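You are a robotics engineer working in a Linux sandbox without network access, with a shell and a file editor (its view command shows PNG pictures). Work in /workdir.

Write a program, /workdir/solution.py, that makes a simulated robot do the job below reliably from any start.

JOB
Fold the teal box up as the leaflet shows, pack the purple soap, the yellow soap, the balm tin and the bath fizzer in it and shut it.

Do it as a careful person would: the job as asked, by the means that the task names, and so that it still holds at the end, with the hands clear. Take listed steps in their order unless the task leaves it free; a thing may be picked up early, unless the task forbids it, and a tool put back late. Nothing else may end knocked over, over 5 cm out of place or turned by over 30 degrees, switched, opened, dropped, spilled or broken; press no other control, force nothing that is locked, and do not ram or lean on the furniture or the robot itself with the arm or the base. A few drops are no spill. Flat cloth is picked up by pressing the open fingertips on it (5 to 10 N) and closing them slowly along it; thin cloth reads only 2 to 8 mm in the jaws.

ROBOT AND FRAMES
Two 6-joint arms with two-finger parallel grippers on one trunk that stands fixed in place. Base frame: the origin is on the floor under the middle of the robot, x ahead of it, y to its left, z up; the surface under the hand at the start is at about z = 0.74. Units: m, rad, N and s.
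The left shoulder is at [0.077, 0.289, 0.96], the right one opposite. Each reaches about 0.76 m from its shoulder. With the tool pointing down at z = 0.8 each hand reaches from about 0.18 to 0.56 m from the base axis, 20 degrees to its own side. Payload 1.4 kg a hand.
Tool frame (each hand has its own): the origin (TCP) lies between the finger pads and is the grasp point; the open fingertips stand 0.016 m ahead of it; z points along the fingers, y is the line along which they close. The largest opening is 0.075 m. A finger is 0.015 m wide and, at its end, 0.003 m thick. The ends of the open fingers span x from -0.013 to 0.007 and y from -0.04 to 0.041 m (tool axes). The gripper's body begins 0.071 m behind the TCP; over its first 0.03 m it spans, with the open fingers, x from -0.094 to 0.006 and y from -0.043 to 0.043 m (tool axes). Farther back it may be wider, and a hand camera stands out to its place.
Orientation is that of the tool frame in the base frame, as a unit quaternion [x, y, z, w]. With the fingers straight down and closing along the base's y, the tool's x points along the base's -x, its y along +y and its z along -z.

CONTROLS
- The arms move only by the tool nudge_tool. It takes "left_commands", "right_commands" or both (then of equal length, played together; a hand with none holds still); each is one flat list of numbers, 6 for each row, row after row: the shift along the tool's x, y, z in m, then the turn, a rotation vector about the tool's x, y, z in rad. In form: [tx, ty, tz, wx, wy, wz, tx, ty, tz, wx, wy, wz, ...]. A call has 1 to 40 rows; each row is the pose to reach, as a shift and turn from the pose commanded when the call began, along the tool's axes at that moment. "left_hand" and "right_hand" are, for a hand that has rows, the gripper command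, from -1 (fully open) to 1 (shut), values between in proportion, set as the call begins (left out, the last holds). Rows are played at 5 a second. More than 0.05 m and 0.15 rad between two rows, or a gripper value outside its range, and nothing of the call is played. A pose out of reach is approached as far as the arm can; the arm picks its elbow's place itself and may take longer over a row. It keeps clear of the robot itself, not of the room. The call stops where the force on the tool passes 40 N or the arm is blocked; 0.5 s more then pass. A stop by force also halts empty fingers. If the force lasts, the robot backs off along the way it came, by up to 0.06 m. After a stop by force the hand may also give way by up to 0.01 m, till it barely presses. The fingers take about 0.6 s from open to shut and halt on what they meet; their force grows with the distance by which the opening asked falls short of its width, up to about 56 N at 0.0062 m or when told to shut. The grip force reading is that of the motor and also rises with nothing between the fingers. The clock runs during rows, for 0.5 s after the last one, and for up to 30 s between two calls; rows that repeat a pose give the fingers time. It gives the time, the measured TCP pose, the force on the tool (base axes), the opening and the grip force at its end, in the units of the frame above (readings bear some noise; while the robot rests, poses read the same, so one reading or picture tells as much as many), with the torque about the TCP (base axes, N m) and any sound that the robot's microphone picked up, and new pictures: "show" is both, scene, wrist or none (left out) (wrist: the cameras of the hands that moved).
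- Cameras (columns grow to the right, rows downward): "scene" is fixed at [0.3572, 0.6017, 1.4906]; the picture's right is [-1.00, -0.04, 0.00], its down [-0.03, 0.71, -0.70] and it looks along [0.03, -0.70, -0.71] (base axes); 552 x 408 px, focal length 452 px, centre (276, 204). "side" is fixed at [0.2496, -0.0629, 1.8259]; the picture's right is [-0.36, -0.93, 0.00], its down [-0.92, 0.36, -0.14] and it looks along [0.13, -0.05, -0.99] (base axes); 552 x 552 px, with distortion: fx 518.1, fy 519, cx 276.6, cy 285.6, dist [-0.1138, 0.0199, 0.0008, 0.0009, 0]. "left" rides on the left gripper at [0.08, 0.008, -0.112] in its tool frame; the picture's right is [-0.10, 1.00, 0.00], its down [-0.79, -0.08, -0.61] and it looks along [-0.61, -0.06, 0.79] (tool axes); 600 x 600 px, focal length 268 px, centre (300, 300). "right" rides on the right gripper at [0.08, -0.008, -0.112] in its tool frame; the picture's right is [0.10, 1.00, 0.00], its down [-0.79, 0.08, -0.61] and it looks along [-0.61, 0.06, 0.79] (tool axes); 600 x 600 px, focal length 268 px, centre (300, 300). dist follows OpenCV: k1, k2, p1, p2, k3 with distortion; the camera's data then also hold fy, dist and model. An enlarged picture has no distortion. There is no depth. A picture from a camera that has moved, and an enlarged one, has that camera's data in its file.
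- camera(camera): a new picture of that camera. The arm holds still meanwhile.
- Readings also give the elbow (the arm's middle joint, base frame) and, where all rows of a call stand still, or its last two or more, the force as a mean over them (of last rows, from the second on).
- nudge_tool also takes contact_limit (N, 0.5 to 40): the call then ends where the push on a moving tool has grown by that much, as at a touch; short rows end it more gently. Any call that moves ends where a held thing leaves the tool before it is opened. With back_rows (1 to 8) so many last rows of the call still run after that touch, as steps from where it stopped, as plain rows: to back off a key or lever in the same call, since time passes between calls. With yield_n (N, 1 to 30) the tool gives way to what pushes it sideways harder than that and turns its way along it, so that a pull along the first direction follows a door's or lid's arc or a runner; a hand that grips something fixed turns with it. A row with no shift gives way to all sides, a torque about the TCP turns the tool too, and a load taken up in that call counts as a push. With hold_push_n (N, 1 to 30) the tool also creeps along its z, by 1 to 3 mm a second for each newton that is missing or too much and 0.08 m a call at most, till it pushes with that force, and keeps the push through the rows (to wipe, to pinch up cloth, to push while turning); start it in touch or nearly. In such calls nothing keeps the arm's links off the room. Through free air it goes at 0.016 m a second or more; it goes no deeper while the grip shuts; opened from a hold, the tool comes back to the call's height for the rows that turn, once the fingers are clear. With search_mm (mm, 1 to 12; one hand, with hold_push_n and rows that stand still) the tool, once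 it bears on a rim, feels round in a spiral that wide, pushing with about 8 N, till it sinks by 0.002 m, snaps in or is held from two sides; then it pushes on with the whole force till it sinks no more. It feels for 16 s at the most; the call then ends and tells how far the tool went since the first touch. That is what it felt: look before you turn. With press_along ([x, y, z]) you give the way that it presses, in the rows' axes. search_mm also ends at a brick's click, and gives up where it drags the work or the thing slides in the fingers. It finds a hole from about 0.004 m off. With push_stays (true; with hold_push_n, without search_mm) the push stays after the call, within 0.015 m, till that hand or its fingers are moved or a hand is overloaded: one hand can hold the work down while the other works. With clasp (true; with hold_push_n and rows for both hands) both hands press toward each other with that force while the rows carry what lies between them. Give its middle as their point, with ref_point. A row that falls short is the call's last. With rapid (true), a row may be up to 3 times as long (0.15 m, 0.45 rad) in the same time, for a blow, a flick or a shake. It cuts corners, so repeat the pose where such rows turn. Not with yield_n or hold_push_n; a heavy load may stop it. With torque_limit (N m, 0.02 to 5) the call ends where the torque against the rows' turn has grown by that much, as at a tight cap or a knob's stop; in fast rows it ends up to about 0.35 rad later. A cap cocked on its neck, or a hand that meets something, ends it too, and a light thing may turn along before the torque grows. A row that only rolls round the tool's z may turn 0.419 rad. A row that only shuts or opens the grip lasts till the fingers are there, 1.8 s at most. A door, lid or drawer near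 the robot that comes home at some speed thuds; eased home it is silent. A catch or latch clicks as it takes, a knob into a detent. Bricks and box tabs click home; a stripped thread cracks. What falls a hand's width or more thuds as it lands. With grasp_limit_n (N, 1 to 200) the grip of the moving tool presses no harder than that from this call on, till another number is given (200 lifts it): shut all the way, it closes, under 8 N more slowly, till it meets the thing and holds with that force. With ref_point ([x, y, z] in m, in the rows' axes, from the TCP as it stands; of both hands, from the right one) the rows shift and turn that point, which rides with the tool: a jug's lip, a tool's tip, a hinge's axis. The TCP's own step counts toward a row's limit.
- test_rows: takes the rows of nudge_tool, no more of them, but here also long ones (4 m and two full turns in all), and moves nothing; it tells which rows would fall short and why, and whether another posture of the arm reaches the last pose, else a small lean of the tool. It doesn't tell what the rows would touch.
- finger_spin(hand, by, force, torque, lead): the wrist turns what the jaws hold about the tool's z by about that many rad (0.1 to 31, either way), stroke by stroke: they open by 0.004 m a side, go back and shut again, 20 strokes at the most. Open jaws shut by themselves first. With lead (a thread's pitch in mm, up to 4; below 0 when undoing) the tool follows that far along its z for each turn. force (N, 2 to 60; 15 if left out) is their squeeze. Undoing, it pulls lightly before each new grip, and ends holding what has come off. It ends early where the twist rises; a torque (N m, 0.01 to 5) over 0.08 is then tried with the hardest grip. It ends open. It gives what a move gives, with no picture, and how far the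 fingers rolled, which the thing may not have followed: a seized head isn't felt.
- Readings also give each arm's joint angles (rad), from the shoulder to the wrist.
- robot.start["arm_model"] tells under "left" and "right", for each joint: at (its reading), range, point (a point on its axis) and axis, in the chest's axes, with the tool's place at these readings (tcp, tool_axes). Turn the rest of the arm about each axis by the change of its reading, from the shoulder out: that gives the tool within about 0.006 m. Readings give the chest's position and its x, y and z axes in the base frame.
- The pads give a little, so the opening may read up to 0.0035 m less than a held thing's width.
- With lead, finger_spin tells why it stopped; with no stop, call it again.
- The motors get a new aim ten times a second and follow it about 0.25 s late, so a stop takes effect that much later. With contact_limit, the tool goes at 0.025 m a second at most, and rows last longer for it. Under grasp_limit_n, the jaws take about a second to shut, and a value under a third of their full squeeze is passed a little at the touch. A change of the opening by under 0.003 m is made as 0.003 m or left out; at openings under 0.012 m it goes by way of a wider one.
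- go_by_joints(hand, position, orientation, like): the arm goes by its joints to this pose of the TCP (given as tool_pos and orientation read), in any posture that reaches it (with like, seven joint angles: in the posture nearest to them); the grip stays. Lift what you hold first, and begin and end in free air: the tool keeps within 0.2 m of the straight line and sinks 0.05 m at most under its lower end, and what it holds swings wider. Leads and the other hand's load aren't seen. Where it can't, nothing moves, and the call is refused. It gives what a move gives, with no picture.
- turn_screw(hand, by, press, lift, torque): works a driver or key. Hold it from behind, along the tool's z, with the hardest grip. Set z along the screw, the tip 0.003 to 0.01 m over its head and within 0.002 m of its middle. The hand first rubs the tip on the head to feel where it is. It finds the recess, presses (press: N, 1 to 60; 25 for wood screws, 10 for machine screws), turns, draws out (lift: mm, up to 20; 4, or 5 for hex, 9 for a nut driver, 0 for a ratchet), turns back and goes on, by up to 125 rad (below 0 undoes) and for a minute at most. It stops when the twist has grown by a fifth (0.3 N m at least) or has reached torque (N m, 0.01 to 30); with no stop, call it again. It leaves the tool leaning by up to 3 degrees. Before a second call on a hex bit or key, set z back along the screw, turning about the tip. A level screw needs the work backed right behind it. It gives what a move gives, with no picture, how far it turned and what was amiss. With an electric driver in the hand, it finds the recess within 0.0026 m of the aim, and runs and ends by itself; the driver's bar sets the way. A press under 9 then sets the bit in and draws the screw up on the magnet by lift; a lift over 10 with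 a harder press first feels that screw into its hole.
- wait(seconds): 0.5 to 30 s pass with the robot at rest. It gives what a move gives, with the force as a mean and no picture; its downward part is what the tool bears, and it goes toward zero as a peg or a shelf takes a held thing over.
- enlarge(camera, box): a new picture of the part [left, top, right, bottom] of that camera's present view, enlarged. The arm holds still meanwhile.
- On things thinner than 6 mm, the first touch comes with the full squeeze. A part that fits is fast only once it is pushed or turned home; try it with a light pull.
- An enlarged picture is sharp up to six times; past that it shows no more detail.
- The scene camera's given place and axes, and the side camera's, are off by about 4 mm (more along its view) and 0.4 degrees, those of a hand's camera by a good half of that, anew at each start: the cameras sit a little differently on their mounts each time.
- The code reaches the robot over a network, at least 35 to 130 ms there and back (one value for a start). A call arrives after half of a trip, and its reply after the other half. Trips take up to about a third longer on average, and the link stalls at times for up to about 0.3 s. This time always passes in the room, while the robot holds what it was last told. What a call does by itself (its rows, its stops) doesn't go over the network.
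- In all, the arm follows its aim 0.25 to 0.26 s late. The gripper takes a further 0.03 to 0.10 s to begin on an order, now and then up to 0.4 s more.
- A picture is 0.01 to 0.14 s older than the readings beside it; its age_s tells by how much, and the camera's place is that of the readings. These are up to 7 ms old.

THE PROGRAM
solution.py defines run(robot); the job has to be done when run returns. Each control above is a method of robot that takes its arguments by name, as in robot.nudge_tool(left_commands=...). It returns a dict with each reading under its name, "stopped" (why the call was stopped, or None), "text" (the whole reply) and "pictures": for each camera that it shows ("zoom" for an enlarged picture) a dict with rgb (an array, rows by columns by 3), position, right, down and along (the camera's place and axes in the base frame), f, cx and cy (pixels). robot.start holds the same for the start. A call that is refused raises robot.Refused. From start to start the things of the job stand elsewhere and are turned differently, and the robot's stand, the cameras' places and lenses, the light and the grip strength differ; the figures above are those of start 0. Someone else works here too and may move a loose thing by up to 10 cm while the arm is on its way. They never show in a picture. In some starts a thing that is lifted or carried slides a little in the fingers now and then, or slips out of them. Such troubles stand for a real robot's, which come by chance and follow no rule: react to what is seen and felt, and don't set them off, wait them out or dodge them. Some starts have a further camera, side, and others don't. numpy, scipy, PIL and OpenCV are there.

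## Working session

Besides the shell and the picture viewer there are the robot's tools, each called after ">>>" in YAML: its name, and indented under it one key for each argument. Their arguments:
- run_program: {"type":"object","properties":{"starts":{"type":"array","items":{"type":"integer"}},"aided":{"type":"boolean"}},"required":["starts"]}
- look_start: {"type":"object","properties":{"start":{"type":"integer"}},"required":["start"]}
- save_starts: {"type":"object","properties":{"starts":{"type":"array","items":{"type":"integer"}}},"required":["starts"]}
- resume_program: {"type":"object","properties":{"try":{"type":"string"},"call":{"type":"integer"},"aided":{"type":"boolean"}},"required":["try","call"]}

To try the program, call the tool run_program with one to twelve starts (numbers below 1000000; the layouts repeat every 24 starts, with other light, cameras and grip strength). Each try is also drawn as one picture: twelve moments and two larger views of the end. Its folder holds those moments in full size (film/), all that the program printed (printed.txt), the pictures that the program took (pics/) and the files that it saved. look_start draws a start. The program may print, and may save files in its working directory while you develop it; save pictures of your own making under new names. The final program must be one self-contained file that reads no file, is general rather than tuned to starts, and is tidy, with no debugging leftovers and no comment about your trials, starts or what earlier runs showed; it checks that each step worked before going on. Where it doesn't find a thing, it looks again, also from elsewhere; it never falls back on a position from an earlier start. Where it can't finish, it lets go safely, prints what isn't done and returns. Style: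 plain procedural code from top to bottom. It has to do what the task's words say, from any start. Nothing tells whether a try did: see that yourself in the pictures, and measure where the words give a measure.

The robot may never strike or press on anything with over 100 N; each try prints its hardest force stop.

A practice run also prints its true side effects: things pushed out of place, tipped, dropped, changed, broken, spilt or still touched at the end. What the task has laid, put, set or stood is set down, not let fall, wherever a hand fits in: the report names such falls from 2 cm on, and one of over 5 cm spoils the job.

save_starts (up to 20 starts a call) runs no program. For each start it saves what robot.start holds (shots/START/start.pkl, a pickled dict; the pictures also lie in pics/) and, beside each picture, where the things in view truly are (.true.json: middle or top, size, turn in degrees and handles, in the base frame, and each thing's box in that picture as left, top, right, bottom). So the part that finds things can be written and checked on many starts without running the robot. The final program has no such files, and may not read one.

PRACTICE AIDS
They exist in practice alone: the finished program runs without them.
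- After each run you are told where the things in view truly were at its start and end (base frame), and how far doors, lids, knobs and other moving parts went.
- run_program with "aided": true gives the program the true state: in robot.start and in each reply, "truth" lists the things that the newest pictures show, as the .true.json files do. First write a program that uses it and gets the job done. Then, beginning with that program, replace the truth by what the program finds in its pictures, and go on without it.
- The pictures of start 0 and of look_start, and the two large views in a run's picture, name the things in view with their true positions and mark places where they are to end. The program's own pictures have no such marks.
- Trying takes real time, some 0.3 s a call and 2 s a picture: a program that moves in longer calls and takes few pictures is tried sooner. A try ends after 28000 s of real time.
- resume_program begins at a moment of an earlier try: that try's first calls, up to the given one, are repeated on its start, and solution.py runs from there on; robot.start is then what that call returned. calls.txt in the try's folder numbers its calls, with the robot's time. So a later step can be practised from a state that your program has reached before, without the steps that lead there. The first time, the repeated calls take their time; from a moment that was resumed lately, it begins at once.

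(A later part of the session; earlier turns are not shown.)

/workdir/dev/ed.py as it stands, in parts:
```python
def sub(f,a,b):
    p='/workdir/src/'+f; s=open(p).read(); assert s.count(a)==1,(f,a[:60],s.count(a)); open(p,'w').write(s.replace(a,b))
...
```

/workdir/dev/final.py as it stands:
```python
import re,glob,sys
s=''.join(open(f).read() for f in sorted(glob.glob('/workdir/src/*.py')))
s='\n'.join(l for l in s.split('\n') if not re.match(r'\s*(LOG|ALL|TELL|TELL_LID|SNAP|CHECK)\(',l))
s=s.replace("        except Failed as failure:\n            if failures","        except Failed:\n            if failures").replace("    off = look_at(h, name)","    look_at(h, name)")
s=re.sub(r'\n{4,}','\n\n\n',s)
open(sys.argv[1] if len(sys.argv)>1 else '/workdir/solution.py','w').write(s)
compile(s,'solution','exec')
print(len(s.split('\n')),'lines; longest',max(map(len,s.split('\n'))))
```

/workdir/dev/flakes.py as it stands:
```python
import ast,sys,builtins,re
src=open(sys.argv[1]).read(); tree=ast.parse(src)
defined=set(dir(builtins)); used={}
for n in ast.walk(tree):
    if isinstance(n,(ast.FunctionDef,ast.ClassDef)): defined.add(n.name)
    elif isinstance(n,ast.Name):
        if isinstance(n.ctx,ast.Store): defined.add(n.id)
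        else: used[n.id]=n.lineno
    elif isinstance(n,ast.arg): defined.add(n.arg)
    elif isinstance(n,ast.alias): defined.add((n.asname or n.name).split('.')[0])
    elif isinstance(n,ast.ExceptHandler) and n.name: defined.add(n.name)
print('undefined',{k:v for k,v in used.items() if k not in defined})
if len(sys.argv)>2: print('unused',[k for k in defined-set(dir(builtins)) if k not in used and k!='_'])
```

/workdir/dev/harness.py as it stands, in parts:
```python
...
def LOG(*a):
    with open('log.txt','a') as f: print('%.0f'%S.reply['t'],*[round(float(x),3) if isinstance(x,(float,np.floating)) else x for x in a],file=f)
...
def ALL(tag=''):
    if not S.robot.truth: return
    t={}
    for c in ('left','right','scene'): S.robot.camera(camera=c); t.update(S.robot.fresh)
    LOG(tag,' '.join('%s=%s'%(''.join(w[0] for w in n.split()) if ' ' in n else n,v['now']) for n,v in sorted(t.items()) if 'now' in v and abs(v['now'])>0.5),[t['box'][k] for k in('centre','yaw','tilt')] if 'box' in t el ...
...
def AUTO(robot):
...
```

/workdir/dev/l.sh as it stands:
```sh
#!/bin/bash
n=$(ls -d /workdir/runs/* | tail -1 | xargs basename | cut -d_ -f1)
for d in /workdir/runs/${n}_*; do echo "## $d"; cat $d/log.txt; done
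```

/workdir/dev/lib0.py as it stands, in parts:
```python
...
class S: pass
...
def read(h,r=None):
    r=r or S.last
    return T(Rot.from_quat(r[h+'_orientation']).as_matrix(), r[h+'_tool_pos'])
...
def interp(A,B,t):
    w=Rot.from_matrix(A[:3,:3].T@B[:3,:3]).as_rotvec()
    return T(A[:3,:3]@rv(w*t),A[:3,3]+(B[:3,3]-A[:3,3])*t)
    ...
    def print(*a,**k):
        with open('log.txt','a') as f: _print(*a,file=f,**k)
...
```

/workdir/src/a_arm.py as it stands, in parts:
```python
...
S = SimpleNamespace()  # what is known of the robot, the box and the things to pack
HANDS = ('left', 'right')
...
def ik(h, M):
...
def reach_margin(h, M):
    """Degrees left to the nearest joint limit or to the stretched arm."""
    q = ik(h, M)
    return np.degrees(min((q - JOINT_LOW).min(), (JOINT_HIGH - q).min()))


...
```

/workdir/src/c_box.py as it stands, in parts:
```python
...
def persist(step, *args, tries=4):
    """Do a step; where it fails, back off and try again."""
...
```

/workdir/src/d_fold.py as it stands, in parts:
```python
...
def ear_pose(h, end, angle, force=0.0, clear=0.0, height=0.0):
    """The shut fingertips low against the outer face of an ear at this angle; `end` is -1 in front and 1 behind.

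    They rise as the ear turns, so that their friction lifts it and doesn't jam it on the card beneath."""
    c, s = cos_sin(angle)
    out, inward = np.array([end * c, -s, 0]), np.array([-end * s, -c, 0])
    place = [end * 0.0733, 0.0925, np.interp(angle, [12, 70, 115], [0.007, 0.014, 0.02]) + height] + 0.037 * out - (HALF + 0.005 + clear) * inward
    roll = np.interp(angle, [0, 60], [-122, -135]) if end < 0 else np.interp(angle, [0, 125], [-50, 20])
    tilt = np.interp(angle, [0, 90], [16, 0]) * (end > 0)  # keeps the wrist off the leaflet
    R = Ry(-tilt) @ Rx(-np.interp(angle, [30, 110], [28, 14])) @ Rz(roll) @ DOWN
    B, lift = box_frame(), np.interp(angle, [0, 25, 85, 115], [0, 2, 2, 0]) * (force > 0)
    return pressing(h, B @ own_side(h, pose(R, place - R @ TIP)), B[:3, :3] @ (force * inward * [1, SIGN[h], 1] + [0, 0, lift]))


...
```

```bash
cd /workdir && cat src/c_box.py src/e_carry.py
```

```text
# ---------------------------------------------------------------- looking round and backing off

OPEN, SHUT = 0.075, 0.0


def own_side(h, M):
    """A pose given for the left hand, mirrored if the hand is the right one."""
    flip = np.diag([1.0, SIGN[h], 1.0, 1.0])
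    return flip @ M @ flip


def home(h):
    return own_side(h, pose(DOWN, [0.30, 0.14, 0.95]))


def aside(h):
    return own_side(h, pose(DOWN, [0.30, 0.25, 0.95]))


def go_home():
    move({h: home(h) for h in HANDS}, {h: OPEN for h in HANDS}, by_joints=True, grasp_limit_n=200)


def rise(hands, height):
    """Lift the fingertips straight up to a height above the table."""
    move({h: shifted(aimed(h), [0, 0, max(0.0, TABLE + height - apply(aimed(h), TIP)[2])]) for h in hands})


def back_off():
    """Let go of whatever is held and take both hands up and home."""
    for _ in range(3):
        try:
            relax(*HANDS)
            move({}, {h: min(OPEN, jaws(h) + 0.014) for h in HANDS}, linger=2, grasp_limit_n=200)
            rise(HANDS, 0.1)
            go_home()
            for h in HANDS:
                regain(h)
            return
        except Failed:
            pass


def persist(step, *args, tries=4):
    """Do a step; where it fails, back off and try again."""
    for failures in range(tries):
        S.failures = failures
        try:
            return step(*args)
        except Failed as failure:
            LOG('!!FAILED', step.__name__, [a for a in args if isinstance(a, str)], failure)
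            if failures == tries - 1:
                raise
            back_off()


def views_from(R, place, middle=0.0):
    """Pictures from both hands, the left one at this pose and the right one opposite, about the line y = `middle`."""
    move({h: shifted(own_side(h, pose(R, place)), [0, middle, 0]) for h in HANDS}, {h: OPEN for h in HANDS},
         by_joints=True, linger=1)
    return take_views()


def find_blank(middle):
    """Look at the flat box in postures like those of the work, calibrate on it and note the things in view."""
    S.balance = {}
    views = [view for R, place in (
        (DOWN, (0.30, 0.14, 0.95)), (DOWN, (0.27, 0.13, 0.86)), (DOWN, (0.42, 0.13, 0.86)),
        (Rz(-90) @ DOWN, (0.38, 0.16, 0.86)), (Rx(-40) @ Rz(-90) @ DOWN, (0.40, 0.15, 0.86)),
        (Rx(-45) @ DOWN, (0.36, 0.15, 0.84)), (Ry(-30) @ DOWN, (0.38, 0.13, 0.93)),
        (Rz(25) @ DOWN, (0.31, 0.14, 0.88))) for view in views_from(R, place, middle)]
    if not any(calibrate(views, yaw) for yaw in (0, np.pi)):
        raise Failed('the flat box was not found')
    S.things.update(spot_things(views))


def find_box(*hinges):
    """Measure the box and these hinges from above, and from elsewhere if it isn't seen there."""
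    for R, place in ((DOWN, (0.30, 0.14, 0.95)), (Rz(-50) @ DOWN, (0.33, 0.22, 0.95)),
                     (Ry(-25) @ DOWN, (0.34, 0.18, 0.97))):
        if locate(views_from(R, place), hinges):
            LOG('found', S.place, {k: round(S.folds[k]) for k in hinges})
            return
    raise Failed('the box was not found')


def look(h, *hinges):
    """Measure the box from where a hand hovers, and make sure that it still lies where the hand expects it."""
    place = S.place
    if not locate(take_views([h]), hinges):
        raise Failed('the box was lost from sight')
    if np.linalg.norm((S.place - place) * [1, 1, 0.15]) > 0.025:
        raise Failed('the box has been moved')


# ---------------------------------------------------------------- hands on the box

def spot(x, y, R):
    """A place on the flat card for the shut fingertips, with the hand's orientation, in the box frame."""
    return pose(R, [x, y, HALF + 0.0015] - R @ TIP)


def pin(h, place, height=0.0, force=0.0):
    """The aim for a hand above such a place, or pressing on it."""
    return pressing(h, shifted(box_frame() @ place, [0, 0, height]), [0, 0, -force])


def hinge(name, along=0.0):
    """A crease's frame: x along it, y toward the flat flap's edge, z out of the inner face of its parent."""
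    p = PANELS[name]
    axes = np.c_[p.axis, np.cross([0, 0, 1], p.axis), [0, 0, 1]]
    return panel_poses(S.place, S.folds)[p.parent] @ pose(axes, p.point + along * p.axis)


def at_hinge(h, F, camera, lean, place, outward=0.0, force=(0, 0)):
    """The aim for a hand that closes across the crease F, leans outward and has its camera toward `camera` degrees.

    The point this far outward from between the fingertips is put at `place`, (y, z) in F, and presses with `force`."""
    flip = 1 if F[:2, 0] @ cos_sin(camera) < 0 else -1
    R = Rx(-lean) @ Rz(90 - 90 * flip) @ DOWN
    point = TIP + [0, flip * outward, 0]
    return pressing(h, F @ pose(R, [0, *place] - R @ point), F[:3, :3] @ [0, *force], point)


def in_hinge(h, F, outward=0.0):
    """Where the point this far outward from between the fingertips is, as (y, z) in F."""
    M = np.linalg.inv(F) @ where(h)
    return apply(M, TIP + [0, np.sign(M[1, 1]) * outward, 0])[1:]


def on_wall(h, name, along, camera, lean, radius=0.019):
    """The fingers round a flap that stands up, their tips this far from its crease."""
    above_things = 0.007 * (name == 'front')
    return at_hinge(h, hinge(name, along), camera, lean, polar(radius + above_things, S.folds[name]))


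def grip_wall(force, h, *wall):
    """Come down round such a flap and grip it."""
    move({h: on_wall(h, *wall, 0.08)}, {h: 0.034}, by_joints=True)
    move({h: on_wall(h, *wall)}, step=0.02)
    move({}, {h: SHUT}, linger=4, grasp_limit_n=force)
    LOG('gripped', jaws(h))
    if not 0.001 < jaws(h) < 0.014:
        raise Failed('the card is not between the fingers')


def let_go(h):
    move({}, {h: 0.034}, linger=1, grasp_limit_n=200)
    rise([h], 0.085)


# ---------------------------------------------------------------- placing the box

FLAT_PLACE = np.array([0.38, 0.078, 0.0])  # the front toward the robot
TURNED_PLACE = np.array([0.367, -0.055, np.pi / 2])  # the front to the right, the lid to the left
PIVOT = np.array([0.38, 0.11])  # where there is room to turn the blank round
TURNED = Rz(-90)  # from the base's axes to those of the turned box
CAMERA, BODY = np.array([0.1, 0.0, -0.112]), np.array([-0.094, 0.0, -0.09])  # the hand's outermost points


def body_margin(M):
    """Millimetres to spare between a hand at this pose and the robot's trunk."""
    return 1000 * (apply(M, [CAMERA, BODY])[:, 0].min() - 0.17)


def next_place(goal):
    """Where the next stroke takes the flat blank. For a long turn it goes to the pivot first and is turned there."""
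    yaw = S.place[2]
    if abs(goal[2] - yaw) < 1:
        return goal
    if np.linalg.norm(apply(box_frame(), [0.04, 0, 0])[:2] - PIVOT) < 0.05:
        yaw += 0.8 * np.sign(goal[2] - yaw)
    return np.array([*(PIVOT - polar(0.04, np.degrees(yaw))), yaw])


def slide_blank(goal):
    """Press on the flat blank with both hands, far apart, and slide it. They go past the goal, because they slip."""
    start, beyond = S.place, np.array([0.018, 0.018, 0.13])
    end = goal + np.clip(0.45 * (goal - start), -beyond, beyond)
    midway = (start + end)[2] / 2
    across = turn([0, 0, -midway]) @ [0, 0.12 + 0.035 * np.sin(midway) ** 2, 0]

    def on_blank(h, x, place, height):
        R = turn([0, 0, place[2] - midway]) @ own_side(h, pose(Rx(-15) @ Rz(-30) @ DOWN, 0))[:3, :3]
        return pose(R, apply(box_frame(place), [x, 0, HALF + 0.001 + height] + SIGN[h] * across) - R @ TIP)

    def ease(x):
        poses = [(h, on_blank(h, x, place, z)) for h in HANDS for place in (start, end) for z in (0, 0.06)]
        return min(min(reach_margin(h, M), body_margin(M), 20) for h, M in poses)

    def aim(h, place, height, force=0, drag=0):
        return pressing(h, on_blank(h, hub, place, height), drag * np.clip(felt(h), -4, 4) * [1, 1, 0] - [0, 0, force])

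    hub = max((0.02, 0.05, -0.01, 0.08, -0.04, 0.19), key=ease)
    LOG('slide', start, goal, hub, ease(hub))
    move({h: aim(h, start, 0.06) for h in HANDS}, {h: SHUT for h in HANDS}, by_joints=True)
    move({h: [aim(h, start, 0.01), aim(h, start, 0), aim(h, start, 0, 5)] for h in HANDS}, step=0.012)
    for t in (0.15, 0.35, 0.55, 0.78, 1, 1):
        move({h: aim(h, start + (end - start) * [t * t, t, t], 0, 5, 1) for h in HANDS}, step=0.012)
    move({h: [aim(h, end, 0.002), aim(h, end, 0.06)] for h in HANDS})
    S.place = goal


def drag_box(goal, walls):
    """Take the box by the handiest of these walls and drag it."""
    shifts = [box_frame(S.place + t * (goal - S.place)) @ np.linalg.inv(box_frame()) for t in np.linspace(0, 1, 7)]

    def ease(h, M):
        return min(reach_margin(h, M), reach_margin(h, shifted(M, [0, 0, 0.06])), body_margin(M), 60 + 500 * SIGN[h] * M[1, 3])

    grips = [(h, name, 0, np.degrees(S.place[2]) + camera, lean) for h in HANDS for name in walls
             for camera in ((90, 270) if name == 'front' else (0, 180)) for lean in (0, -8)]
    best = max(grips, key=lambda g: min(ease(g[0], T @ on_wall(*g)) for T in shifts))
    h, grip = best[0], on_wall(*best)
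    LOG('drag', h, grip[:3, 3], min(ease(h, T @ grip) for T in shifts))
    move({OTHER[h]: aside(OTHER[h])}, by_joints=True)
    grip_wall(15, *best)
    move({h: [T @ grip for T in shifts]}, step=0.02, linger=1)
    push_along(h, [shifts[-1] @ grip], 2)
    S.place = goal
    let_go(h)


def place_box(goal, slack, *hinges, about=0.0):
    """Measure the box and these hinges; bring it to the goal if it is off by more than the slack at x = `about`."""
    for allowed in [slack / (1 + S.failures) if S.failures > 1 else slack] + [slack] * 8:
        find_box(*hinges)
        off = apply(box_frame() - box_frame(goal), [about, 0, 0]) + [0, 0, 0.15 * (S.place - goal)[2]]
        if np.linalg.norm(off) < allowed:
            return
        walls = [name for name in ('left side', 'right side') if S.folds[name] > 45]
        if walls:
            drag_box(goal, ['front'] if S.folds['inner'] > 80 else walls)
        else:
            slide_blank(next_place(goal))
    raise Failed('the box could not be brought into reach')


# ---------------------------------------------------------------- moving the things

PAD = np.array([-0.003, 0.0, 0.009])  # the middle of a grip on a thing, in the tool frame
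PARKING = {'left': [(0.33, 0.44), (0.425, 0.44), (0.51, 0.40)], 'right': [(0.33, -0.36), (0.33, -0.46), (0.41, -0.41)]}
SLOTS = {'left': [(0.031, 0.042), (0.031, -0.034)], 'right': [(-0.02, 0.042), (-0.02, -0.034)]}


def find_thing(name):
    """Look for a thing from above both sides of the table, and from elsewhere if it isn't there."""
    for R, place in ((DOWN, (0.38, 0.30, 0.97)), (Ry(-30) @ DOWN, (0.49, 0.18, 0.95)),
                     (Rz(-60) @ DOWN, (0.32, 0.42, 0.94)), (Rz(-90) @ DOWN, (0.36, 0.15, 0.94)),
                     (Rz(40) @ Ry(-20) @ DOWN, (0.46, 0.36, 0.95)), (DOWN, (0.42, 0.12, 0.93)),
                     (DOWN, (0.30, 0.14, 0.95))):
        seen = spot_things(views_from(R, place))
        S.things.update(seen)
        if name in seen:
            return
    raise Failed(f'the {name} was not found')


def grasp(place, camera, lean, height=0.0):
    """The fingers round a thing at this place, with the camera toward `camera` degrees."""
    R = Rz(camera - 180) @ DOWN @ Ry(lean)
    return pose(R, [place[0], place[1], TABLE + 0.014 + height] - R @ PAD)


def rated_grasps(h, name, place, lean, turns):
    """The grasps at a place that are within the arm's range, as (cost, camera), the camera at these turns from its yaw."""
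    others = np.array([p[:2] for n, p in S.things.items() if n != name] + [(0, 0)])
    rated = []
    for camera in np.degrees(place[2]) + np.array(turns):
        M = grasp(place, camera, lean)
        margin = min(reach_margin(h, M), reach_margin(h, shifted(M, [0, 0, 0.08])))
        ahead = apply(M, [CAMERA, BODY])[:, 0]
        room = np.linalg.norm(apply(M, [[0, 0.043, 0], [0, -0.043, 0]])[:, None, :2] - others, axis=2).min()
        tight = max(0, 0.18 - ahead.min()) + max(0, 0.05 - room) + (h == 'right') * max(0, ahead.max() - 0.48) / 4
        if margin > 1:
            rated.append((abs(ik(h, M)[5]) + max(0, 12 - margin) + 400 * tight, camera))
    return rated


def plan_carry(name, goals, packing):
    """The handiest way to take a thing to one of these goals (hand, place), if it can be, unlike those tried before."""
    start, thing, plans = S.things[name], THINGS[name], []
    grips = [(thing.width, (0, 180) if thing.length else range(0, 360, 15))]
    if thing.length and not packing:
        grips.append((thing.length, (90, 270)))
    for (h, goal), lean in product(goals, (0, -15, -30) if packing else (0, -15, 15, -30, 30, -42)):
        ends = rated_grasps(h, name, goal, lean, range(0, 360, 180 if packing else 30))
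        for (width, turns), (toll, last) in product(grips, sorted(ends)[:1]):
            for cost, camera in rated_grasps(h, name, start, lean, turns):
                R = grasp(start, camera, lean)[:3, :3]
                cost += sum(5 for earlier in S.tried if np.linalg.norm(rotvec(earlier.T @ R)) < 0.2)
                plans.append(SimpleNamespace(cost=cost + toll + 0.1 * abs(lean) + 8 * (width > thing.width), hand=h,
                                             goal=goal, lean=lean, width=width, first=camera, last=last, yaw=start[2]))
    for plan in sorted(plans, key=lambda p: p.cost)[:60]:
        path = [grasp(start, plan.first, plan.lean, z) for z in (0.07, 0)] + [grasp(plan.goal, plan.last, plan.lean, z) for z in (0, 0.08)]
        if reachable(plan.hand, [shifted(M, [-0.01, 0, 0]) for M in path]):
            S.tried.append(path[0][:3, :3])
            return plan


def look_at(h, name):
    """Measure a thing from where the hand hovers, or else search for it. Tells how far it is from where it was."""
    place = S.things[name]
    seen = spot_things(take_views([h]))
    S.things.update(seen)
    if name not in seen:
        LOG('!!UNSEEN', name)
        rise([h], 0.1)
        find_thing(name)
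        return np.inf
    return np.linalg.norm(seen[name][:2] - place[:2])


def lay_flat(h, M):
    """Grip a soap that stands on its edge at this pose, and tip it onto its face."""
    move({h: M}, step=0.02)
    move({}, {h: SHUT}, linger=3, grasp_limit_n=15)
    tipped = max((M @ pose(Rx(angle), PAD - Rx(angle) @ PAD) for angle in (45, -45)), key=lambda T: reach_margin(h, T))
    move({h: tipped}, step=0.02)
    move({}, {h: 0.045}, linger=2, grasp_limit_n=200)
    move({h: shifted(tipped, -0.06 * tipped[:3, 2])}, step=0.015)


def pick_up(name, plan):
    """Look at the thing from close by and grip it. Gives the direction of the camera."""
    h, camera = plan.hand, plan.first
    for height, slack in ((0.07, 0.015), (0.042, 0.008)):
        move({h: grasp(S.things[name], camera, plan.lean, height)}, {h: OPEN}, by_joints=True, linger=1)
        shift = look_at(h, name)
        turned = (np.degrees(S.things[name][2] - plan.yaw) + 90) % 180 - 90 if THINGS[name].length else 0
        if shift > slack or abs(turned) > 15:
            raise Failed(f'the {name} is not where it was seen')
        camera = plan.first + turned
    if S.on_edge[name]:
        lay_flat(h, grasp(S.things[name], camera, plan.lean, 0.018))
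        raise Failed(f'the {name} stood on its edge')
    move({h: grasp(S.things[name], camera, plan.lean, 0.026)}, step=0.02)
    settle({h: grasp(S.things[name], camera, plan.lean, 0.026)}, (OPEN - plan.width) / 6)
    move({h: grasp(S.things[name], camera, plan.lean)}, step=0.02, linger=1)
    LOG('round', name, apply(where(h), PAD), felt(h).round(1))
    if apply(where(h), PAD)[2] > TABLE + 0.021:
        raise Failed(f'the fingers did not come down round the {name}')
    move({}, {h: SHUT}, linger=3, grasp_limit_n=15)
    LOG('gripped', name, S.things[name], vars(plan), jaws(h))
    if abs(jaws(h) - plan.width) > 0.006:
        raise Failed(f'the {name} is not between the fingers')
    return camera


def carry(name, plan, gate=None):
    """Carry a thing low over the table and set it down at its goal.

    A gate is the way into the box: a point outside it, a point inside it and the height between them."""
    first = pick_up(name, plan)
    h, goal, lean, last = plan.hand, plan.goal, plan.lean, plan.last
    start, steps = S.things[name], np.linspace(0, 1, 9)
    places = start[:2] + steps[:, None] * ((gate[0] if gate else goal)[:2] - start[:2])
    change = ik(h, grasp(goal, last, lean)) - ik(h, grasp(start, first, lean))
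    last += 360 * round((first - last + SIGN[h] * np.degrees(change[5] - change[0])) / 360)  # the way that the wrist can turn
    crowded = any(np.linalg.norm(places - p[:2], axis=1).min() < 0.08 for n, p in S.things.items() if n != name)
    path = [grasp(p, first + t * (last - first), lean, 0.034 if crowded else 0.014) for p, t in zip(places, steps)]
    if gate:
        path += [grasp(p, last, lean, gate[2]) for p in (gate[0], gate[0], gate[1], goal)]
    move({h: path}, step=0.025)
    move({h: grasp(goal, last, lean, 0.002 if gate else -0.001)}, step=0.012, linger=1)
    LOG('down', name, jaws(h), apply(where(h), PAD), felt(h).round(1))
    if gate and apply(where(h), PAD)[2] > TABLE + 0.027:  # something is in the way, so set it down outside
        goal = gate[0]
        move({h: path[:-4:-1] + [grasp(goal, last, lean, z) for z in (0.012, 0.002)]}, step=0.02, linger=1)
    move({}, {h: plan.width + 0.011}, linger=1, grasp_limit_n=200)
    move({h: grasp(goal, last, lean, 0.08)}, step=0.025)
    S.things[name], S.tried = goal, []
    move({}, {h: OPEN}, linger=1)
    off = look_at(h, name)
    LOG('lies', name, off)


def room_at(place, name):
    """How far a place is from the other things."""
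    return min([np.linalg.norm(p[:2] - place[:2]) for n, p in S.things.items() if n != name] + [1])


def parked(name):
    return min(np.linalg.norm(S.things[name][:2] - place) for h in HANDS for place in PARKING[h]) < 0.03


def park(name):
    """Move a thing to the side, out of the way of the box."""
    if name not in S.things:
        find_thing(name)
    if parked(name):
        return
    move({h: aside(h) for h in HANDS}, {h: OPEN for h in HANDS}, by_joints=True)
    goals = [(h, np.array([*max(PARKING[h], key=lambda p: min(0.088, room_at(p, name))), 0.0])) for h in HANDS]
    plan = plan_carry(name, [(h, goal) for h, goal in goals if room_at(goal, name) > 0.06 and SIGN[h] * S.things[name][1] > -0.08], False)
    if not plan:
        del S.things[name]
        raise Failed(f'the {name} is out of reach')
    carry(name, plan)
    go_home()
    if not parked(name):
        raise Failed(f'the {name} could not be moved aside')


def packed(name):
    x, y, _ = apply(np.linalg.inv(box_frame()), [*S.things[name][:2], TABLE])
    return abs(x) < 0.05 and abs(y) < 0.065


def pack(name):
    """Put a thing in a free quarter of the box: over the front wall from the right, between the ears from the left."""
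    if S.failures:
        find_thing(name)
        find_box()
        if packed(name):
            return
    h = 'left' if S.things[name][1] > S.place[1] else 'right'
    finger_room = np.clip(S.things[name][1] + 0.175 - TURNED_PLACE[1], 0, 0.08) if h == 'right' else 0
    place_box(TURNED_PLACE + [0, finger_room, 0], 0.025)
    B = box_frame()
    x, y = max(SLOTS[h] + SLOTS[OTHER[h]], key=lambda p: min(0.045, room_at(apply(B, [*p, 0]), name)))
    goal = np.array([*apply(B, [x, y, 0])[:2], S.place[2] + np.pi / 2])
    if np.linalg.norm(S.things[name][:2] - S.place[:2]) < 0.14:
        gate = S.things[name], goal, 0.058
    elif h == 'right':
        gate = apply(B, [-0.15, y, 0]), goal, 0.058
    else:
        gate = apply(B, [0.15, 0, 0]), apply(B, [x, 0, 0]), 0.036
    move({OTHER[h]: aside(OTHER[h])}, by_joints=True)
    plan = plan_carry(name, [(h, goal)], True)
    if plan:
        carry(name, plan, gate)
        find_box()
    else:
        park(name)
    if not packed(name):
        raise Failed(f'the {name} is not in the box')
```

```bash
cd /workdir && cat src/f_lid.py dev/harness.py dev/ed.py
```

```text
# ---------------------------------------------------------------- the lid

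# For each flap of the lid: where the box has to lie; the flap's width, the place along its crease and the direction of the
# left hand's camera, for creasing and for folding; where the right hand holds the lid, how far and how long the flap is
# folded; and the least angle at which it must stay. The wings have to pass the sides by themselves; the tuck keeps some spring.
LID_FLAPS = {
    'right wing': SimpleNamespace(place=TURNED_PLACE + [-0.003, 0, 0], crease=(0.034, -0.2, 90), edge=(0.034, -0.21, 270),
                                  fold=(spot(0.15, 0.055, TURNED @ Rx(28) @ Rz(120) @ DOWN), 166, 5), least=86),
    'left wing': SimpleNamespace(place=TURNED_PLACE + [0.014, -0.005, 0], crease=(0.034, 0.22, 90), edge=(0.034, 0.22, 90),
                                 fold=(spot(0.155, -0.053, TURNED @ Rx(28) @ Rz(30) @ DOWN), 166, 5), least=86),
    'tuck': SimpleNamespace(place=TURNED_PLACE + [0.008, 0, 0], crease=(0.035, 0, 180), edge=(0.035, 0, 180),
                            fold=(spot(0.165, 0, TURNED @ Rx(25) @ DOWN), 114, 0.5), least=45)}
TUCK_GAP = 0.034  # the right hand's opening while it works on the lid


def fold_flap(name):
    flap = LID_FLAPS[name]
    place_box(flap.place, 0.016, name, about=0.2)
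    if S.folds[name] < 10:
        crease(name, *flap.crease)
        place_box(flap.place, 0.016, name, about=0.2)
    move({'right': aside('right'), 'left': pose(Rz(flap.edge[2] - 180) @ DOWN, (0.38, 0.18, 0.9))}, {'left': 0.026}, by_joints=True)
    fold_over('left', name, *flap.edge, *flap.fold)
    move({'right': aside('right')}, by_joints=True)
    if S.folds[name] < flap.least:
        raise Failed(f'the {name} does not stay in')


def crease_back():
    """Lift the lid by its tuck to break the back wall's crease. A pull keeps the lid's own crease straight."""
    place_box(TURNED_PLACE, 0.02, 'tuck', 'back', 'lid')
    if S.folds['back'] > 13:
        return
    hold = spot(0.066, 0.012, TURNED @ Rx(10) @ Rz(-12) @ DOWN)
    move({'right': pin('right', hold, 0.06)}, {'right': SHUT}, by_joints=True)
    grip_wall(28, 'left', 'tuck', 0, 180, 35)
    S.folds.update(back=0, lid=0)
    F, grip = hinge('back'), on_wall('left', 'tuck', 0, 180, 35)

    def swung(angle, pull=0):
        tip = apply(F @ pose(Rx(angle), 0) @ np.linalg.inv(F), apply(grip, TIP))
        R = turn(np.radians(0.65 * angle) * F[:3, 0]) @ grip[:3, :3]
        return pressing('left', pose(R, tip - R @ TIP), F[:3, :3] @ [0, *polar(pull, angle + 14)])

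    move({'right': [pin('right', hold, 0.012), pin('right', hold), pin('right', hold, 0, 24)]}, step=0.015)
    move({'left': [swung(angle, pull) for angle, pull in ((8, 3), (18, 8), (30, 10), (42, 10), (55, 7))]}, step=0.012)
    LOG('lifted', TRUE('left', *LID), felt('left').round(1))
    pause(2.5)
    move({'left': [swung(45, 2), swung(30), swung(18)]}, step=0.02)
    move({'right': [pin('right', hold), pin('right', hold, 0.07)]}, step=0.015)
    move({}, {'left': 0.05}, linger=2, grasp_limit_n=200)
    move({'left': shifted(aimed('left'), [0, 0, 0.06])})
    S.folds.update(back=18, tuck=50)
    find_box('back', 'lid')
    ALL('back')
    if S.folds['back'] < 13:
        raise Failed('the back wall could not be creased')


def behind(lean, place, force=(0, 0)):
    """The left hand's aim at the back crease of the turned box."""
    return at_hinge('left', hinge('back'), 180, lean, place, 0, force)


def push_lid_over():
    """Lift the lid that lies back, and the back wall with it, and push on until the lid's crease gives."""
    move({'left': [behind(lean, (y, z), (-n, 0)) for lean, y, z, n in (
        (60, 0.125, 0.05, 0), (60, 0.09, 0.075, 0.5), (58, 0.05, 0.087, 1), (52, 0.02, 0.088, 1.2),
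        (45, -0.005, 0.086, 1.5))]}, step=0.013)
    push_along('left', [behind(lean, (y, z)) for lean, y, z in (
        (40, -0.018, 0.082), (36, -0.028, 0.078), (36, -0.038, 0.075), (36, -0.046, 0.072))], 8)
    move({'left': behind(36, (in_hinge('left', hinge('back'))[0] - 0.002, 0.069), (-0.5, -2))}, step=0.01)


def push_back_wall():
    """Under a lid that is creased already, push on the wall itself; else the wings would come down on the ears."""
    move({'left': [behind(lean, (y, z), (-n, 0)) for lean, y, z, n in (
        (60, 0.06, 0.02, 0), (50, 0.025, 0.031, 0.5), (45, 0.008, 0.037, 1.5), (40, 0, 0.038, 3))]}, step=0.013, linger=1)
    move({'left': [behind(36, (-0.004, 0.05), (-2.5, 0)), behind(36, (-0.012, 0.052), (-1, -2))]}, step=0.008, linger=1)


def raise_lid():
    """Get under the lid and stand the back wall up, with the right hand as a stop in front."""
    move({'left': behind(45, (0.23, 0.13)), 'right': front(35, (0.008, 0.07))}, {h: SHUT for h in HANDS}, by_joints=True)
    move({'left': [behind(60, place) for place in ((0.235, 0.03), (0.2, 0.012), (0.16, 0.015))],
          'right': [front(35, (0.008, 0.012)), front(35, (0.008, 0)), front(35, (0.008, 0), force=(0, -20))]}, step=0.02)
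    if S.folds['back'] + S.folds['lid'] > 70:
        push_back_wall()
    else:
        push_lid_over()
    move({'right': [front(35, (0.008, 0.002)), front(25, (0.035, 0.02)), front(15, (0.035, 0.07))]}, step=0.02)
    move({'right': front(15, (0.04, 0.13))}, {'right': TUCK_GAP})
    S.folds.update(back=90, lid=55, tuck=50)
    look('right', 'lid')
    LOG('raised', S.place, S.folds['lid'], TRUE('left', *LID), in_hinge('left', hinge('back')), felt('left').round(1))
    if not 25 < S.folds['lid'] < 75:
        raise Failed('the lid does not lean over the box')


def tuck_in():
    """With the left hand as a stop behind the box, lead the tuck in behind the inner wall."""
    def on_tuck(tilt, slope, clear=0.0, force=0.0):
        """The outer fingertip on the tuck, the lid `tilt` degrees above level and the tuck `slope` degrees below."""
        corner = [-0.153, 0.044 + clear] + polar(0.143, tilt)
        lean = np.degrees(np.arcsin((polar(0.023, tilt + slope)[1] + HALF) / (TUCK_GAP + 0.002))) - tilt + 9
        return front(lean, corner + polar(0.023, -slope) + polar(HALF, 90 - slope), TUCK_GAP / 2, (-force, 0))

    move({'right': [on_tuck(32, 22, 0.06), on_tuck(46, 8, 0.02), on_tuck(46, 8, 0.004)]}, step=0.02)
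    move({'right': [on_tuck(40, 16), on_tuck(33, 27), on_tuck(26, 42, 0, 0.5)]}, step=0.01)
    TELL_LID('taken')
    move({'left': [behind(30, (0, 0.075)), behind(20, (0.025, 0.055)), behind(10, (0.02, 0.012)), behind(8, (0.006, 0.008))]},
         step=0.015)
    settle({'left': behind(8, (0.006, 0.008))})
    move({'left': [behind(8, (0.006, 0)), behind(8, (0.006, 0), (0, -20))]}, step=0.012)
    for tilt, slope in ((25, 52), (25, 66), (23, 80), (20, 88), (17, 92), (14, 94)):
        push_along('right', [on_tuck(tilt, slope, 0, 1)], 5.5, 0.008)
        TELL_LID((tilt, slope))
        if np.linalg.norm(felt('right')[:2]) > 8:
            raise Failed('the tuck does not give')
    gap = TUCK_GAP + 0.006
    move({'right': [front(lean, (y, 0.051), gap / 2, (-n, -1)) for lean, y, n in ((26, -0.017, 3), (16, -0.012, 1.5), (6, -0.006, 0))]},
         {'right': gap}, step=0.01, linger=1)
    TELL_LID('handed')
    press_lid()
    move({'left': [behind(8, (0.009, 0.002)), behind(8, (0.03, 0.03)), behind(15, (0.09, 0.1))]}, step=0.015)


def on_lid(height):
    """The right hand's inner fingertip over the lid's front edge."""
    return leading(jaws('right'), 12, (-0.026, height))


def press_lid():
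    """Press the lid's front edge down, and keep it there while its creases settle. Tells whether it went all the way."""
    move({'right': on_lid(0.051)}, step=0.008)
    push_along('right', [on_lid(z) for z in (0.047, 0.045, 0.043, 0.043)], 10, 0.005)
    TELL_LID('down')
    down = np.linalg.norm(felt('right')) < 8
    pause(8)
    move({'right': on_lid(0.11)}, step=0.015)
    return down


def measure_lid():
    """Tell from above whether the lid lies back, stands or is down. Gives the angle by which it is open."""
    views = views_from(DOWN, (0.30, 0.2, 0.95))
    states = [{**S.folds, 'back': back, 'lid': lid, 'tuck': tuck} for back, lid, tuck in
              ((14, 6, 50), (30, 15, 50), (50, 28, 50), (52, 49, 55), (89, 78, 94), (89, 91, 90))]
    S.folds = max(states, key=lambda folds: cover(views, folds))
    LOG('state', [round(cover(views, f)) for f in states])
    find_box(*(['lid'] if S.folds['back'] > 80 else ['back', 'lid']))
    ALL('lid')
    return 180 - S.folds['back'] - S.folds['lid']


def shut_box():
    if measure_lid() > 30:
        place_box(TURNED_PLACE, 0.03, 'back', 'lid')
        raise_lid()
        tuck_in()
        if measure_lid() > 30:
            raise Failed('the lid springs open')
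    move({'left': aside('left')}, {'right': 0.05}, by_joints=True)
    move({'right': on_lid(0.13)}, by_joints=True)
    if not press_lid() or measure_lid() > 5:
        raise Failed('the lid does not stay shut')


import pickle, os, traceback, re
USUAL='.*joints allow.*'
np.set_printoptions(precision=4, suppress=True, linewidth=200)
def LOG(*a):
    with open('log.txt','a') as f: print('%.0f'%S.reply['t'],*[round(float(x),3) if isinstance(x,(float,np.floating)) else x for x in a],file=f)
class Spy:
    def __init__(s,r,n=0): s.r=r; s.n=n; s.start=r.start; s.Refused=r.Refused; s.truth={}; s.take(r.start)
    def take(s,r):
        if 'truth' in r: s.fresh={('tuck' if 'flap' in t['name'] else t['name'].replace('teal box ','').replace('teal ','').replace('lid wing','wing')):t for t in r['truth']}; s.truth.update(s.fresh)
    def __getattr__(s,k):
        def f(**kw):
            r=getattr(s.r,k)(**kw); s.n+=1; s.take(r)
            if k in('nudge_tool','wait'):
                if r['stopped'] or 'out of reach' in r['text']:
                    LOG('!!STOP',s.n,r['stopped'],[l[-110:] for l in r['text'].split('\n') if 'reach' in l]); S.stops=getattr(S,'stops',0)+1
                    if S.stops>getattr(S,'max_stops',8): raise RuntimeError('stops')
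                for l in r['text'].split('\n'):
                    if l.strip() and not re.match(r'(t|(left|right)_[a-z_ ]+|chest \w+):',l) and not re.fullmatch(USUAL,l.strip()): LOG('!!',s.n,l[:260])
            return r
        return f
def TRUE(cam,*names):
    if not S.robot.truth: return None
    S.robot.camera(camera=cam); f=S.robot.fresh
    return ' '.join('%s=%s'%(''.join(w[0] for w in n.split()) if ' ' in n else n,f[n].get('now',f[n].get('centre')) if n in f else '?') for n in names)
def ALL(tag=''):
    if not S.robot.truth: return
    t={}
    for c in ('left','right','scene'): S.robot.camera(camera=c); t.update(S.robot.fresh)
    LOG(tag,' '.join('%s=%s'%(''.join(w[0] for w in n.split()) if ' ' in n else n,v['now']) for n,v in sorted(t.items()) if 'now' in v and abs(v['now'])>0.5),[t['box'][k] for k in('centre','yaw','tilt')] if 'box' in t else '')
def SNAP(tag,cams=('scene',),half=90,at=(0,0,0.04)):
    for c in cams:
        if c in HANDS: im=S.robot.camera(camera=c)['pictures'][c]['rgb']
        else:
            p=S.robot.start['pictures'].get(c) or S.fixed.get(c)
            if p is None: continue
            d=apply(box_frame(),at)-p['position']; z=d@p['along']; u,v=p['cx']+p['f']*(d@p['right'])/z,p['cy']+p['f']*(d@p['down'])/z
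            im=S.robot.enlarge(camera=c,box=[int(max(0,u-half)),int(max(0,v-half*.74)),int(min(552,u+half)),int(min(408 if c=='scene' else 552,v+half*.74))])['pictures']['zoom']['rgb']
        S.snaps=getattr(S,'snaps',0)+1
        cv2.imwrite('snap%02d_%s_%s.png'%(S.snaps,tag,c[:2]),im[...,::-1])
def CHECK(name):
    pickle.dump(({k:v for k,v in vars(S).items() if k not in('robot','reply','snaps')},S.robot.n,S.robot.truth),open('ck_'+name+'.pkl','wb')); LOG('== checkpoint',name,'call',S.robot.n)
def START(robot,ck=None):
    begin(Spy(robot)); S.fixed={c:{k:v for k,v in p.items() if k!='rgb'} for c,p in robot.start['pictures'].items()}
    if ck:
        d,n,t=pickle.load(open('/workdir/runs/'+ck+'.pkl','rb')); vars(S).update(d); S.robot.n=n; S.robot.truth={**t,**S.robot.truth}
_run = run
def run(robot):
    try: main(robot)
    except Exception: LOG(traceback.format_exc()[-900:])
def ZOOM(h,tag,point,half=30):
    p=S.robot.camera(camera=h)['pictures'][h]; d=apply(reading(h),point)-p['position']; z=d@p['along']; u,v=p['cx']+p['f']*(d@p['right'])/z,p['cy']+p['f']*(d@p['down'])/z
    im=S.robot.enlarge(camera=h,box=[int(u-half),int(v-half),int(u+half),int(v+half)])['pictures']['zoom']['rgb']
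    S.snaps=getattr(S,'snaps',0)+1; cv2.imwrite('snap%02d_%s.png'%(S.snaps,tag),im[...,::-1])
_play = play_rows
def play_rows(rows, gap, options):
    for h, r in rows.items():
        q = np.array(r); over = np.maximum(JOINT_LOW - q, q - JOINT_HIGH).max(0)
        if over.max() > -0.02: LOG('!!LIMIT', h, 'joint', int(over.argmax()) + 1, round(float(np.degrees(over.max())), 1), 'call', S.robot.n + 1, traceback.extract_stack()[-3].name)
    _play(rows, gap, options)
_locate = locate
def locate(views, hinges=()):
    import copy
    before = copy.deepcopy({k: v for k, v in vars(S).items() if k not in ('robot', 'reply')})
    raw = copy.deepcopy(views)
    ok = _locate(views, hinges)
    a = agreement(views) if ok else 0
    if not ok or a < 0.975 or sum(v.matches for v in views) < 80:
        LOG('!!LOOK', ok, a, [v.matches for v in views], 'call', S.robot.n)
        if not ok: pickle.dump((before, raw, hinges), open('look%d.pkl' % S.robot.n, 'wb'))
    return ok

FRONT = ('front wall', 'wall top', 'inner wall')
LID = ('back wall', 'lid', 'tuck', 'left wing', 'right wing')
def TELL(tag):
    LOG(tag, jaws('right'), TRUE('right', *FRONT, 'left side', 'right side', 'left front ear', 'right front ear'), in_hinge('right', hinge('front'), -jaws('right') / 2 - 0.002), felt('right').round(1))
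def TELL_LID(tag):
    LOG(tag, TRUE('left', 'back wall', 'lid', 'tuck'), in_hinge('right', hinge('front'), 0.017), felt('right').round(1))
def AUTO(robot):
    import glob
    r=robot.start; best=[]
    for f in glob.glob('/workdir/runs/*/log.txt'):
        if int(f.split('/')[-2][:3])<91: continue
        for l in open(f):
            w=l.split()
            if '== checkpoint' in l and abs(float(w[0])-r['t'])<2:
                ck=f.split('/')[-2]+'/ck_'+w[3]; d=pickle.load(open('/workdir/runs/'+ck+'.pkl','rb'))[0]
                best.append((np.linalg.norm(d['at']-np.r_[r['left_tool_pos'],r['right_tool_pos']]) if 'at' in d else 1e-3+sum(np.linalg.norm(d['command'][h][:3,3]-r[h+'_tool_pos']) for h in HANDS),ck))
    START(robot,min(best)[1]); LOG('## from',sorted(best)[:3])
_CHECK=CHECK
def CHECK(name):
    S.at=np.r_[S.reply['left_tool_pos'],S.reply['right_tool_pos']]; _CHECK(name)
_spot_things = spot_things
def DUMP(views, tag=''):
    if not S.robot.truth: return
    for v in views:
        S.dumps = getattr(S, 'dumps', 0) + 1
        pickle.dump(dict(rgb=np.float16(v.rgb), C=camera_pose(v), f=v.f, centre=v.centre, hand=v.hand, tag=tag, balance=S.balance,
                         truth={n: S.robot.truth[n] for n in list(THINGS) + ['box'] if n in S.robot.truth}), open('view%03d.pkl' % S.dumps, 'wb'))
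def spot_things(views, *a):
    DUMP(views)
    return _spot_things(views, *a)

_views_from = views_from
def views_from(*a):
    v = _views_from(*a)
    for h in HANDS:
        d = np.linalg.inv(aimed(h)) @ where(h); e = 1000*np.linalg.norm(d[:3,3]), np.degrees(np.linalg.norm(rotvec(d[:3,:3])))
        if e[0] > 5: LOG('!!DRIFT', h, round(e[0],1), round(e[1],1))
    return v
def sub(f,a,b):
    p='/workdir/src/'+f; s=open(p).read(); assert s.count(a)==1,(f,a[:60],s.count(a)); open(p,'w').write(s.replace(a,b))
def cut(f,a,b,new):
    p='/workdir/src/'+f; s=open(p).read(); i=s.index(a); j=s.index(b,i) if b else len(s); open(p,'w').write(s[:i]+new+s[j:])
```

```bash
cd /workdir && python3 - <<'EOF'
exec(open('dev/ed.py').read())
sub('d_fold.py',"""    tilt = np.interp(angle, [0, 90], [16, 0]) * (end > 0)  # keeps the wrist off the leaflet
""","""    tilt = np.interp(angle, [0, 90], [16, 0]) if end > 0 else np.interp(angle, [40, 110], [-12, 0])  # off the leaflet and the trunk
""")
EOF
cat src/*.py > /tmp/all.py; python3 - <<'EOF'
exec(open('/tmp/all.py').read())
S.hardest=27
for x in (0.36,0.38,0.40):
  for yaw in (-0.12,0,0.12):
    S.place=np.array([x,0.078,yaw])
    print(x,yaw,[[round(reach_margin(h,ear_pose(h,-1,a))) for a in (0,25,55,100,145)]+[round(reach_margin(h,ear_pose(h,-1,0,0,0.02,0.06)))] for h in HANDS])
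EOF
dev/m.sh <<'EOF'
def main(robot):
    AUTO(robot)
    for h in HANDS: persist(fold_ears,h,tries=3)
    ALL('end'); LOG('DONE')
EOF
```

```text
0.36 -0.12 [[4, 3, 3, 9, 6, -1], [41, 44, 51, 49, 45, 41]]
0.36 0 [[17, 16, 15, 20, 16, 11], [43, 45, 41, 40, 36, 44]]
0.36 0.12 [[22, 22, 26, 30, 25, 25], [38, 35, 31, 31, 27, 34]]
0.38 -0.12 [[3, 1, 1, 7, 4, -2], [45, 47, 49, 46, 43, 45]]
0.38 0 [[15, 14, 13, 17, 13, 10], [47, 44, 38, 37, 34, 44]]
0.38 0.12 [[26, 27, 25, 27, 23, 23], [35, 32, 28, 28, 25, 32]]
0.4 -0.12 [[2, 0, -1, 5, 2, -3], [49, 51, 46, 44, 40, 49]]
0.4 0 [[13, 12, 11, 15, 11, 8], [44, 41, 36, 35, 32, 41]]
0.4 0.12 [[26, 24, 22, 25, 21, 21], [32, 30, 26, 26, 23, 29]]
```

>>> resume_program:
  try: "155_start122"
  call: 213
  aided: true

```text
start 122: the program ran to its end; ended at 383 s after 47 calls; force stops 0; side effects: none; picture: runs/157_start122/film.png
truly, at the start (base frame, m): teal box middle [0.337, 0.037, 0.741], turned -92.0 degrees; purple soap middle [0.291, 0.367, 0.751], turned -171.0 degrees; teal box inside top [0.339, 0.037, 0.743], turned -92.0 degrees; yellow soap middle [0.244, -0.247, 0.751], turned -47.0 degrees; balm tin middle [0.493, 0.247, 0.75], turned -131.0 degrees; bath fizzer middle [0.365, -0.213, 0.752], turned -140.0 degrees; teal box right side middle [0.334, -0.076, 0.741], turned to 0.0 degrees (shut 90.0, open 0.0); teal box right front ear middle [0.234, -0.073, 0.741], turned to -0.0 degrees (shut 90.0, open 0.0); teal box right back ear middle [0.431, -0.078, 0.741], turned to 0.0 degrees (shut 90.0, open 0.0); teal box left front ear middle [0.24, 0.153, 0.741], turned to -0.0 degrees (shut 90.0, open 0.0); teal box left side middle [0.34, 0.15, 0.741], turned to 0.0 degrees (shut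 90.0, open 0.0); teal box front wall middle [0.239, 0.04, 0.741], turned to -0.0 degrees (shut 90.0, open 0.0); teal box wall top middle [0.214, 0.041, 0.741], turned to -0.0 degrees (shut 90.0, open 0.0); teal box back wall middle [0.435, 0.034, 0.741], turned to -0.0 degrees (shut 90.0, open 0.0); teal box inner wall middle [0.19, 0.041, 0.741], turned to 0.0 degrees (shut 90.0, open 0.0); teal box left back ear middle [0.438, 0.147, 0.741], turned to 0.0 degrees (shut 90.0, open 0.0)
truly, at the end (base frame, m): teal box middle [0.369, 0.075, 0.742], turned -88.0 degrees; purple soap middle [0.332, 0.441, 0.751], turned -149.0 degrees; teal box inside top [0.371, 0.075, 0.743], turned -88.0 degrees; yellow soap middle [0.335, -0.359, 0.751], turned 0.0 degrees; balm tin middle [0.424, 0.441, 0.75], turned -115.0 degrees; bath fizzer middle [0.331, -0.457, 0.752], turned 174.0 degrees; teal box left back ear middle [0.442, 0.151, 0.769], turned to 85.6 degrees (shut 90.0, open 0.0); teal box left side middle [0.366, 0.172, 0.762], turned to 74.2 degrees (shut 90.0, open 0.0); teal box right back ear middle [0.446, 0.003, 0.769], turned to 85.7 degrees (shut 90.0, open 0.0); teal box right side middle [0.372, -0.023, 0.762], turned to 73.6 degrees (shut 90.0, open 0.0); teal box left lid wing middle [0.56, 0.184, 0.742], turned to 0.0 degrees (shut 90.0, open 0.0); teal box left front ear middle [0.29, 0.144, 0.769], turned to 81.8 degrees (shut 90.0, open 0.0); teal box right front ear middle [0.297, 0.001, 0.77], turned to 87.0 degrees (shut 90.0, open 0.0); teal box back wall middle [0.467, 0.078, 0.742], turned to 0.0 degrees (shut 90.0, open 0.0); teal box right lid wing middle [0.566, -0.023, 0.742], turned to 0.0 degrees (shut 90.0, open 0.0); teal box lid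 middle [0.56, 0.081, 0.742], turned to -0.0 degrees (shut 90.0, open 0.0)
truly, parts that move: teal box right side turns from 90 (shut) to 0 (open) degrees: 0 at the start, 0 to 80.5 on the way, 73.6 at the end; teal box right front ear turns from 90 (shut) to 0 (open) degrees: -0 at the start, -1.1 to 150.8 on the way, 87 at the end; teal box right back ear turns from 90 (shut) to 0 (open) degrees: 0 at the start, -1.1 to 148.6 on the way, 85.7 at the end; teal box left front ear turns from 90 (shut) to 0 (open) degrees: -0 at the start, -0.9 to 142 on the way, 81.8 at the end; teal box left side turns from 90 (shut) to 0 (open) degrees: 0 at the start, 0 to 81.7 on the way, 74.2 at the end; teal box front wall turns from 90 (shut) to 0 (open) degrees: -0 at the start, -0 to 0.1 on the way, -0 at the end; teal box wall top turns from 90 (shut) to 0 (open) degrees: -0 at the start, -0 to -0 on the way, 0 at the end; teal box back wall turns from 90 (shut) to 0 (open) degrees: -0 at the start, -0 to -0 on the way, 0 at the end
```

```bash
cd /workdir && dev/l.sh | cut -c1-200 | tail -30; sed -i 's/np.interp(angle, \[40, 110\], \[-12, 0\])/np.interp(angle, [40, 110], [-TT, 0])/' /tmp/all.py; python3 - <<'EOF'
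exec(open('/tmp/all.py').read())
S.hardest=27
for TT in (0,6,12):
  for yaw in (-0.12,0):
    S.place=np.array([0.38,0.078,yaw])
    print(TT,yaw,[[round(reach_margin(h,ear_pose(h,-1,a))) for a in (0,25,55,100,145)]+[round(reach_margin(h,ear_pose(h,-1,0,0,0.02,0.06)))] for h in HANDS], np.degrees(ik('left',ear_pose('left',-1,0))).round())
EOF
```

```text
## /workdir/runs/157_start122
279 ## from [(np.float64(0.0003872983346207967), '155_start122/ck_fold_side'), (np.float64(0.021921678767831597), '141_start76/ck_fold_side'), (np.float64(0.04035034076683862), '141_start74/ck_fold_si
281 found [0.3702 0.0742 0.0316] {'left side': 84, 'left back ear': -3, 'left front ear': 0}
330 seen {'left back ear': 90, 'left front ear': 85}
330 ears lbe=85.6 lfe=81.8 ls=74.2 rbe=-1.1 rfe=-1.1 rs=80.4 [[0.369, 0.075, 0.742], -88.0, 0]
333 found [0.3704 0.0752 0.0285] {'right side': 82, 'right back ear': 0, 'right front ear': -1}
382 seen {'right back ear': 85, 'right front ear': 85}
382 ears lbe=85.6 lfe=81.8 ls=74.2 rbe=85.7 rfe=87.0 rs=73.6 [[0.369, 0.075, 0.742], -88.0, 0]
382 end lbe=85.6 lfe=81.8 ls=74.2 rbe=85.7 rfe=87.0 rs=73.6 [[0.369, 0.075, 0.742], -88.0, 0]
382 DONE
0 -0.12 [[5, 3, 3, 7, 4, -2], [38, 40, 49, 47, 43, 37]] [  15.   13.  150.   13.   62. -113.]
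0 0 [[18, 17, 16, 18, 13, 12], [38, 40, 40, 38, 34, 38]] [ 21.  10. 155.   4.  64. -99.]
6 -0.12 [[4, 2, 2, 7, 4, -2], [41, 44, 49, 46, 43, 41]] [  14.   17.  144.   21.   61. -113.]
6 0 [[17, 15, 15, 17, 13, 11], [42, 44, 39, 38, 34, 43]] [  19.   13.  149.   13.   62. -100.]
12 -0.12 [[3, 1, 1, 7, 4, -2], [45, 47, 49, 46, 43, 45]] [  14.   21.  137.   30.   61. -114.]
12 0 [[15, 14, 13, 17, 13, 10], [47, 44, 38, 37, 34, 44]] [  17.   17.  143.   22.   60. -102.]
```

```bash
cd /workdir && rm -rf dev/src_v5 && cp -r src dev/src_v5 && python3 dev/final.py && python3 dev/flakes.py solution.py
```

```text
1642 lines; longest 146
undefined {}
```

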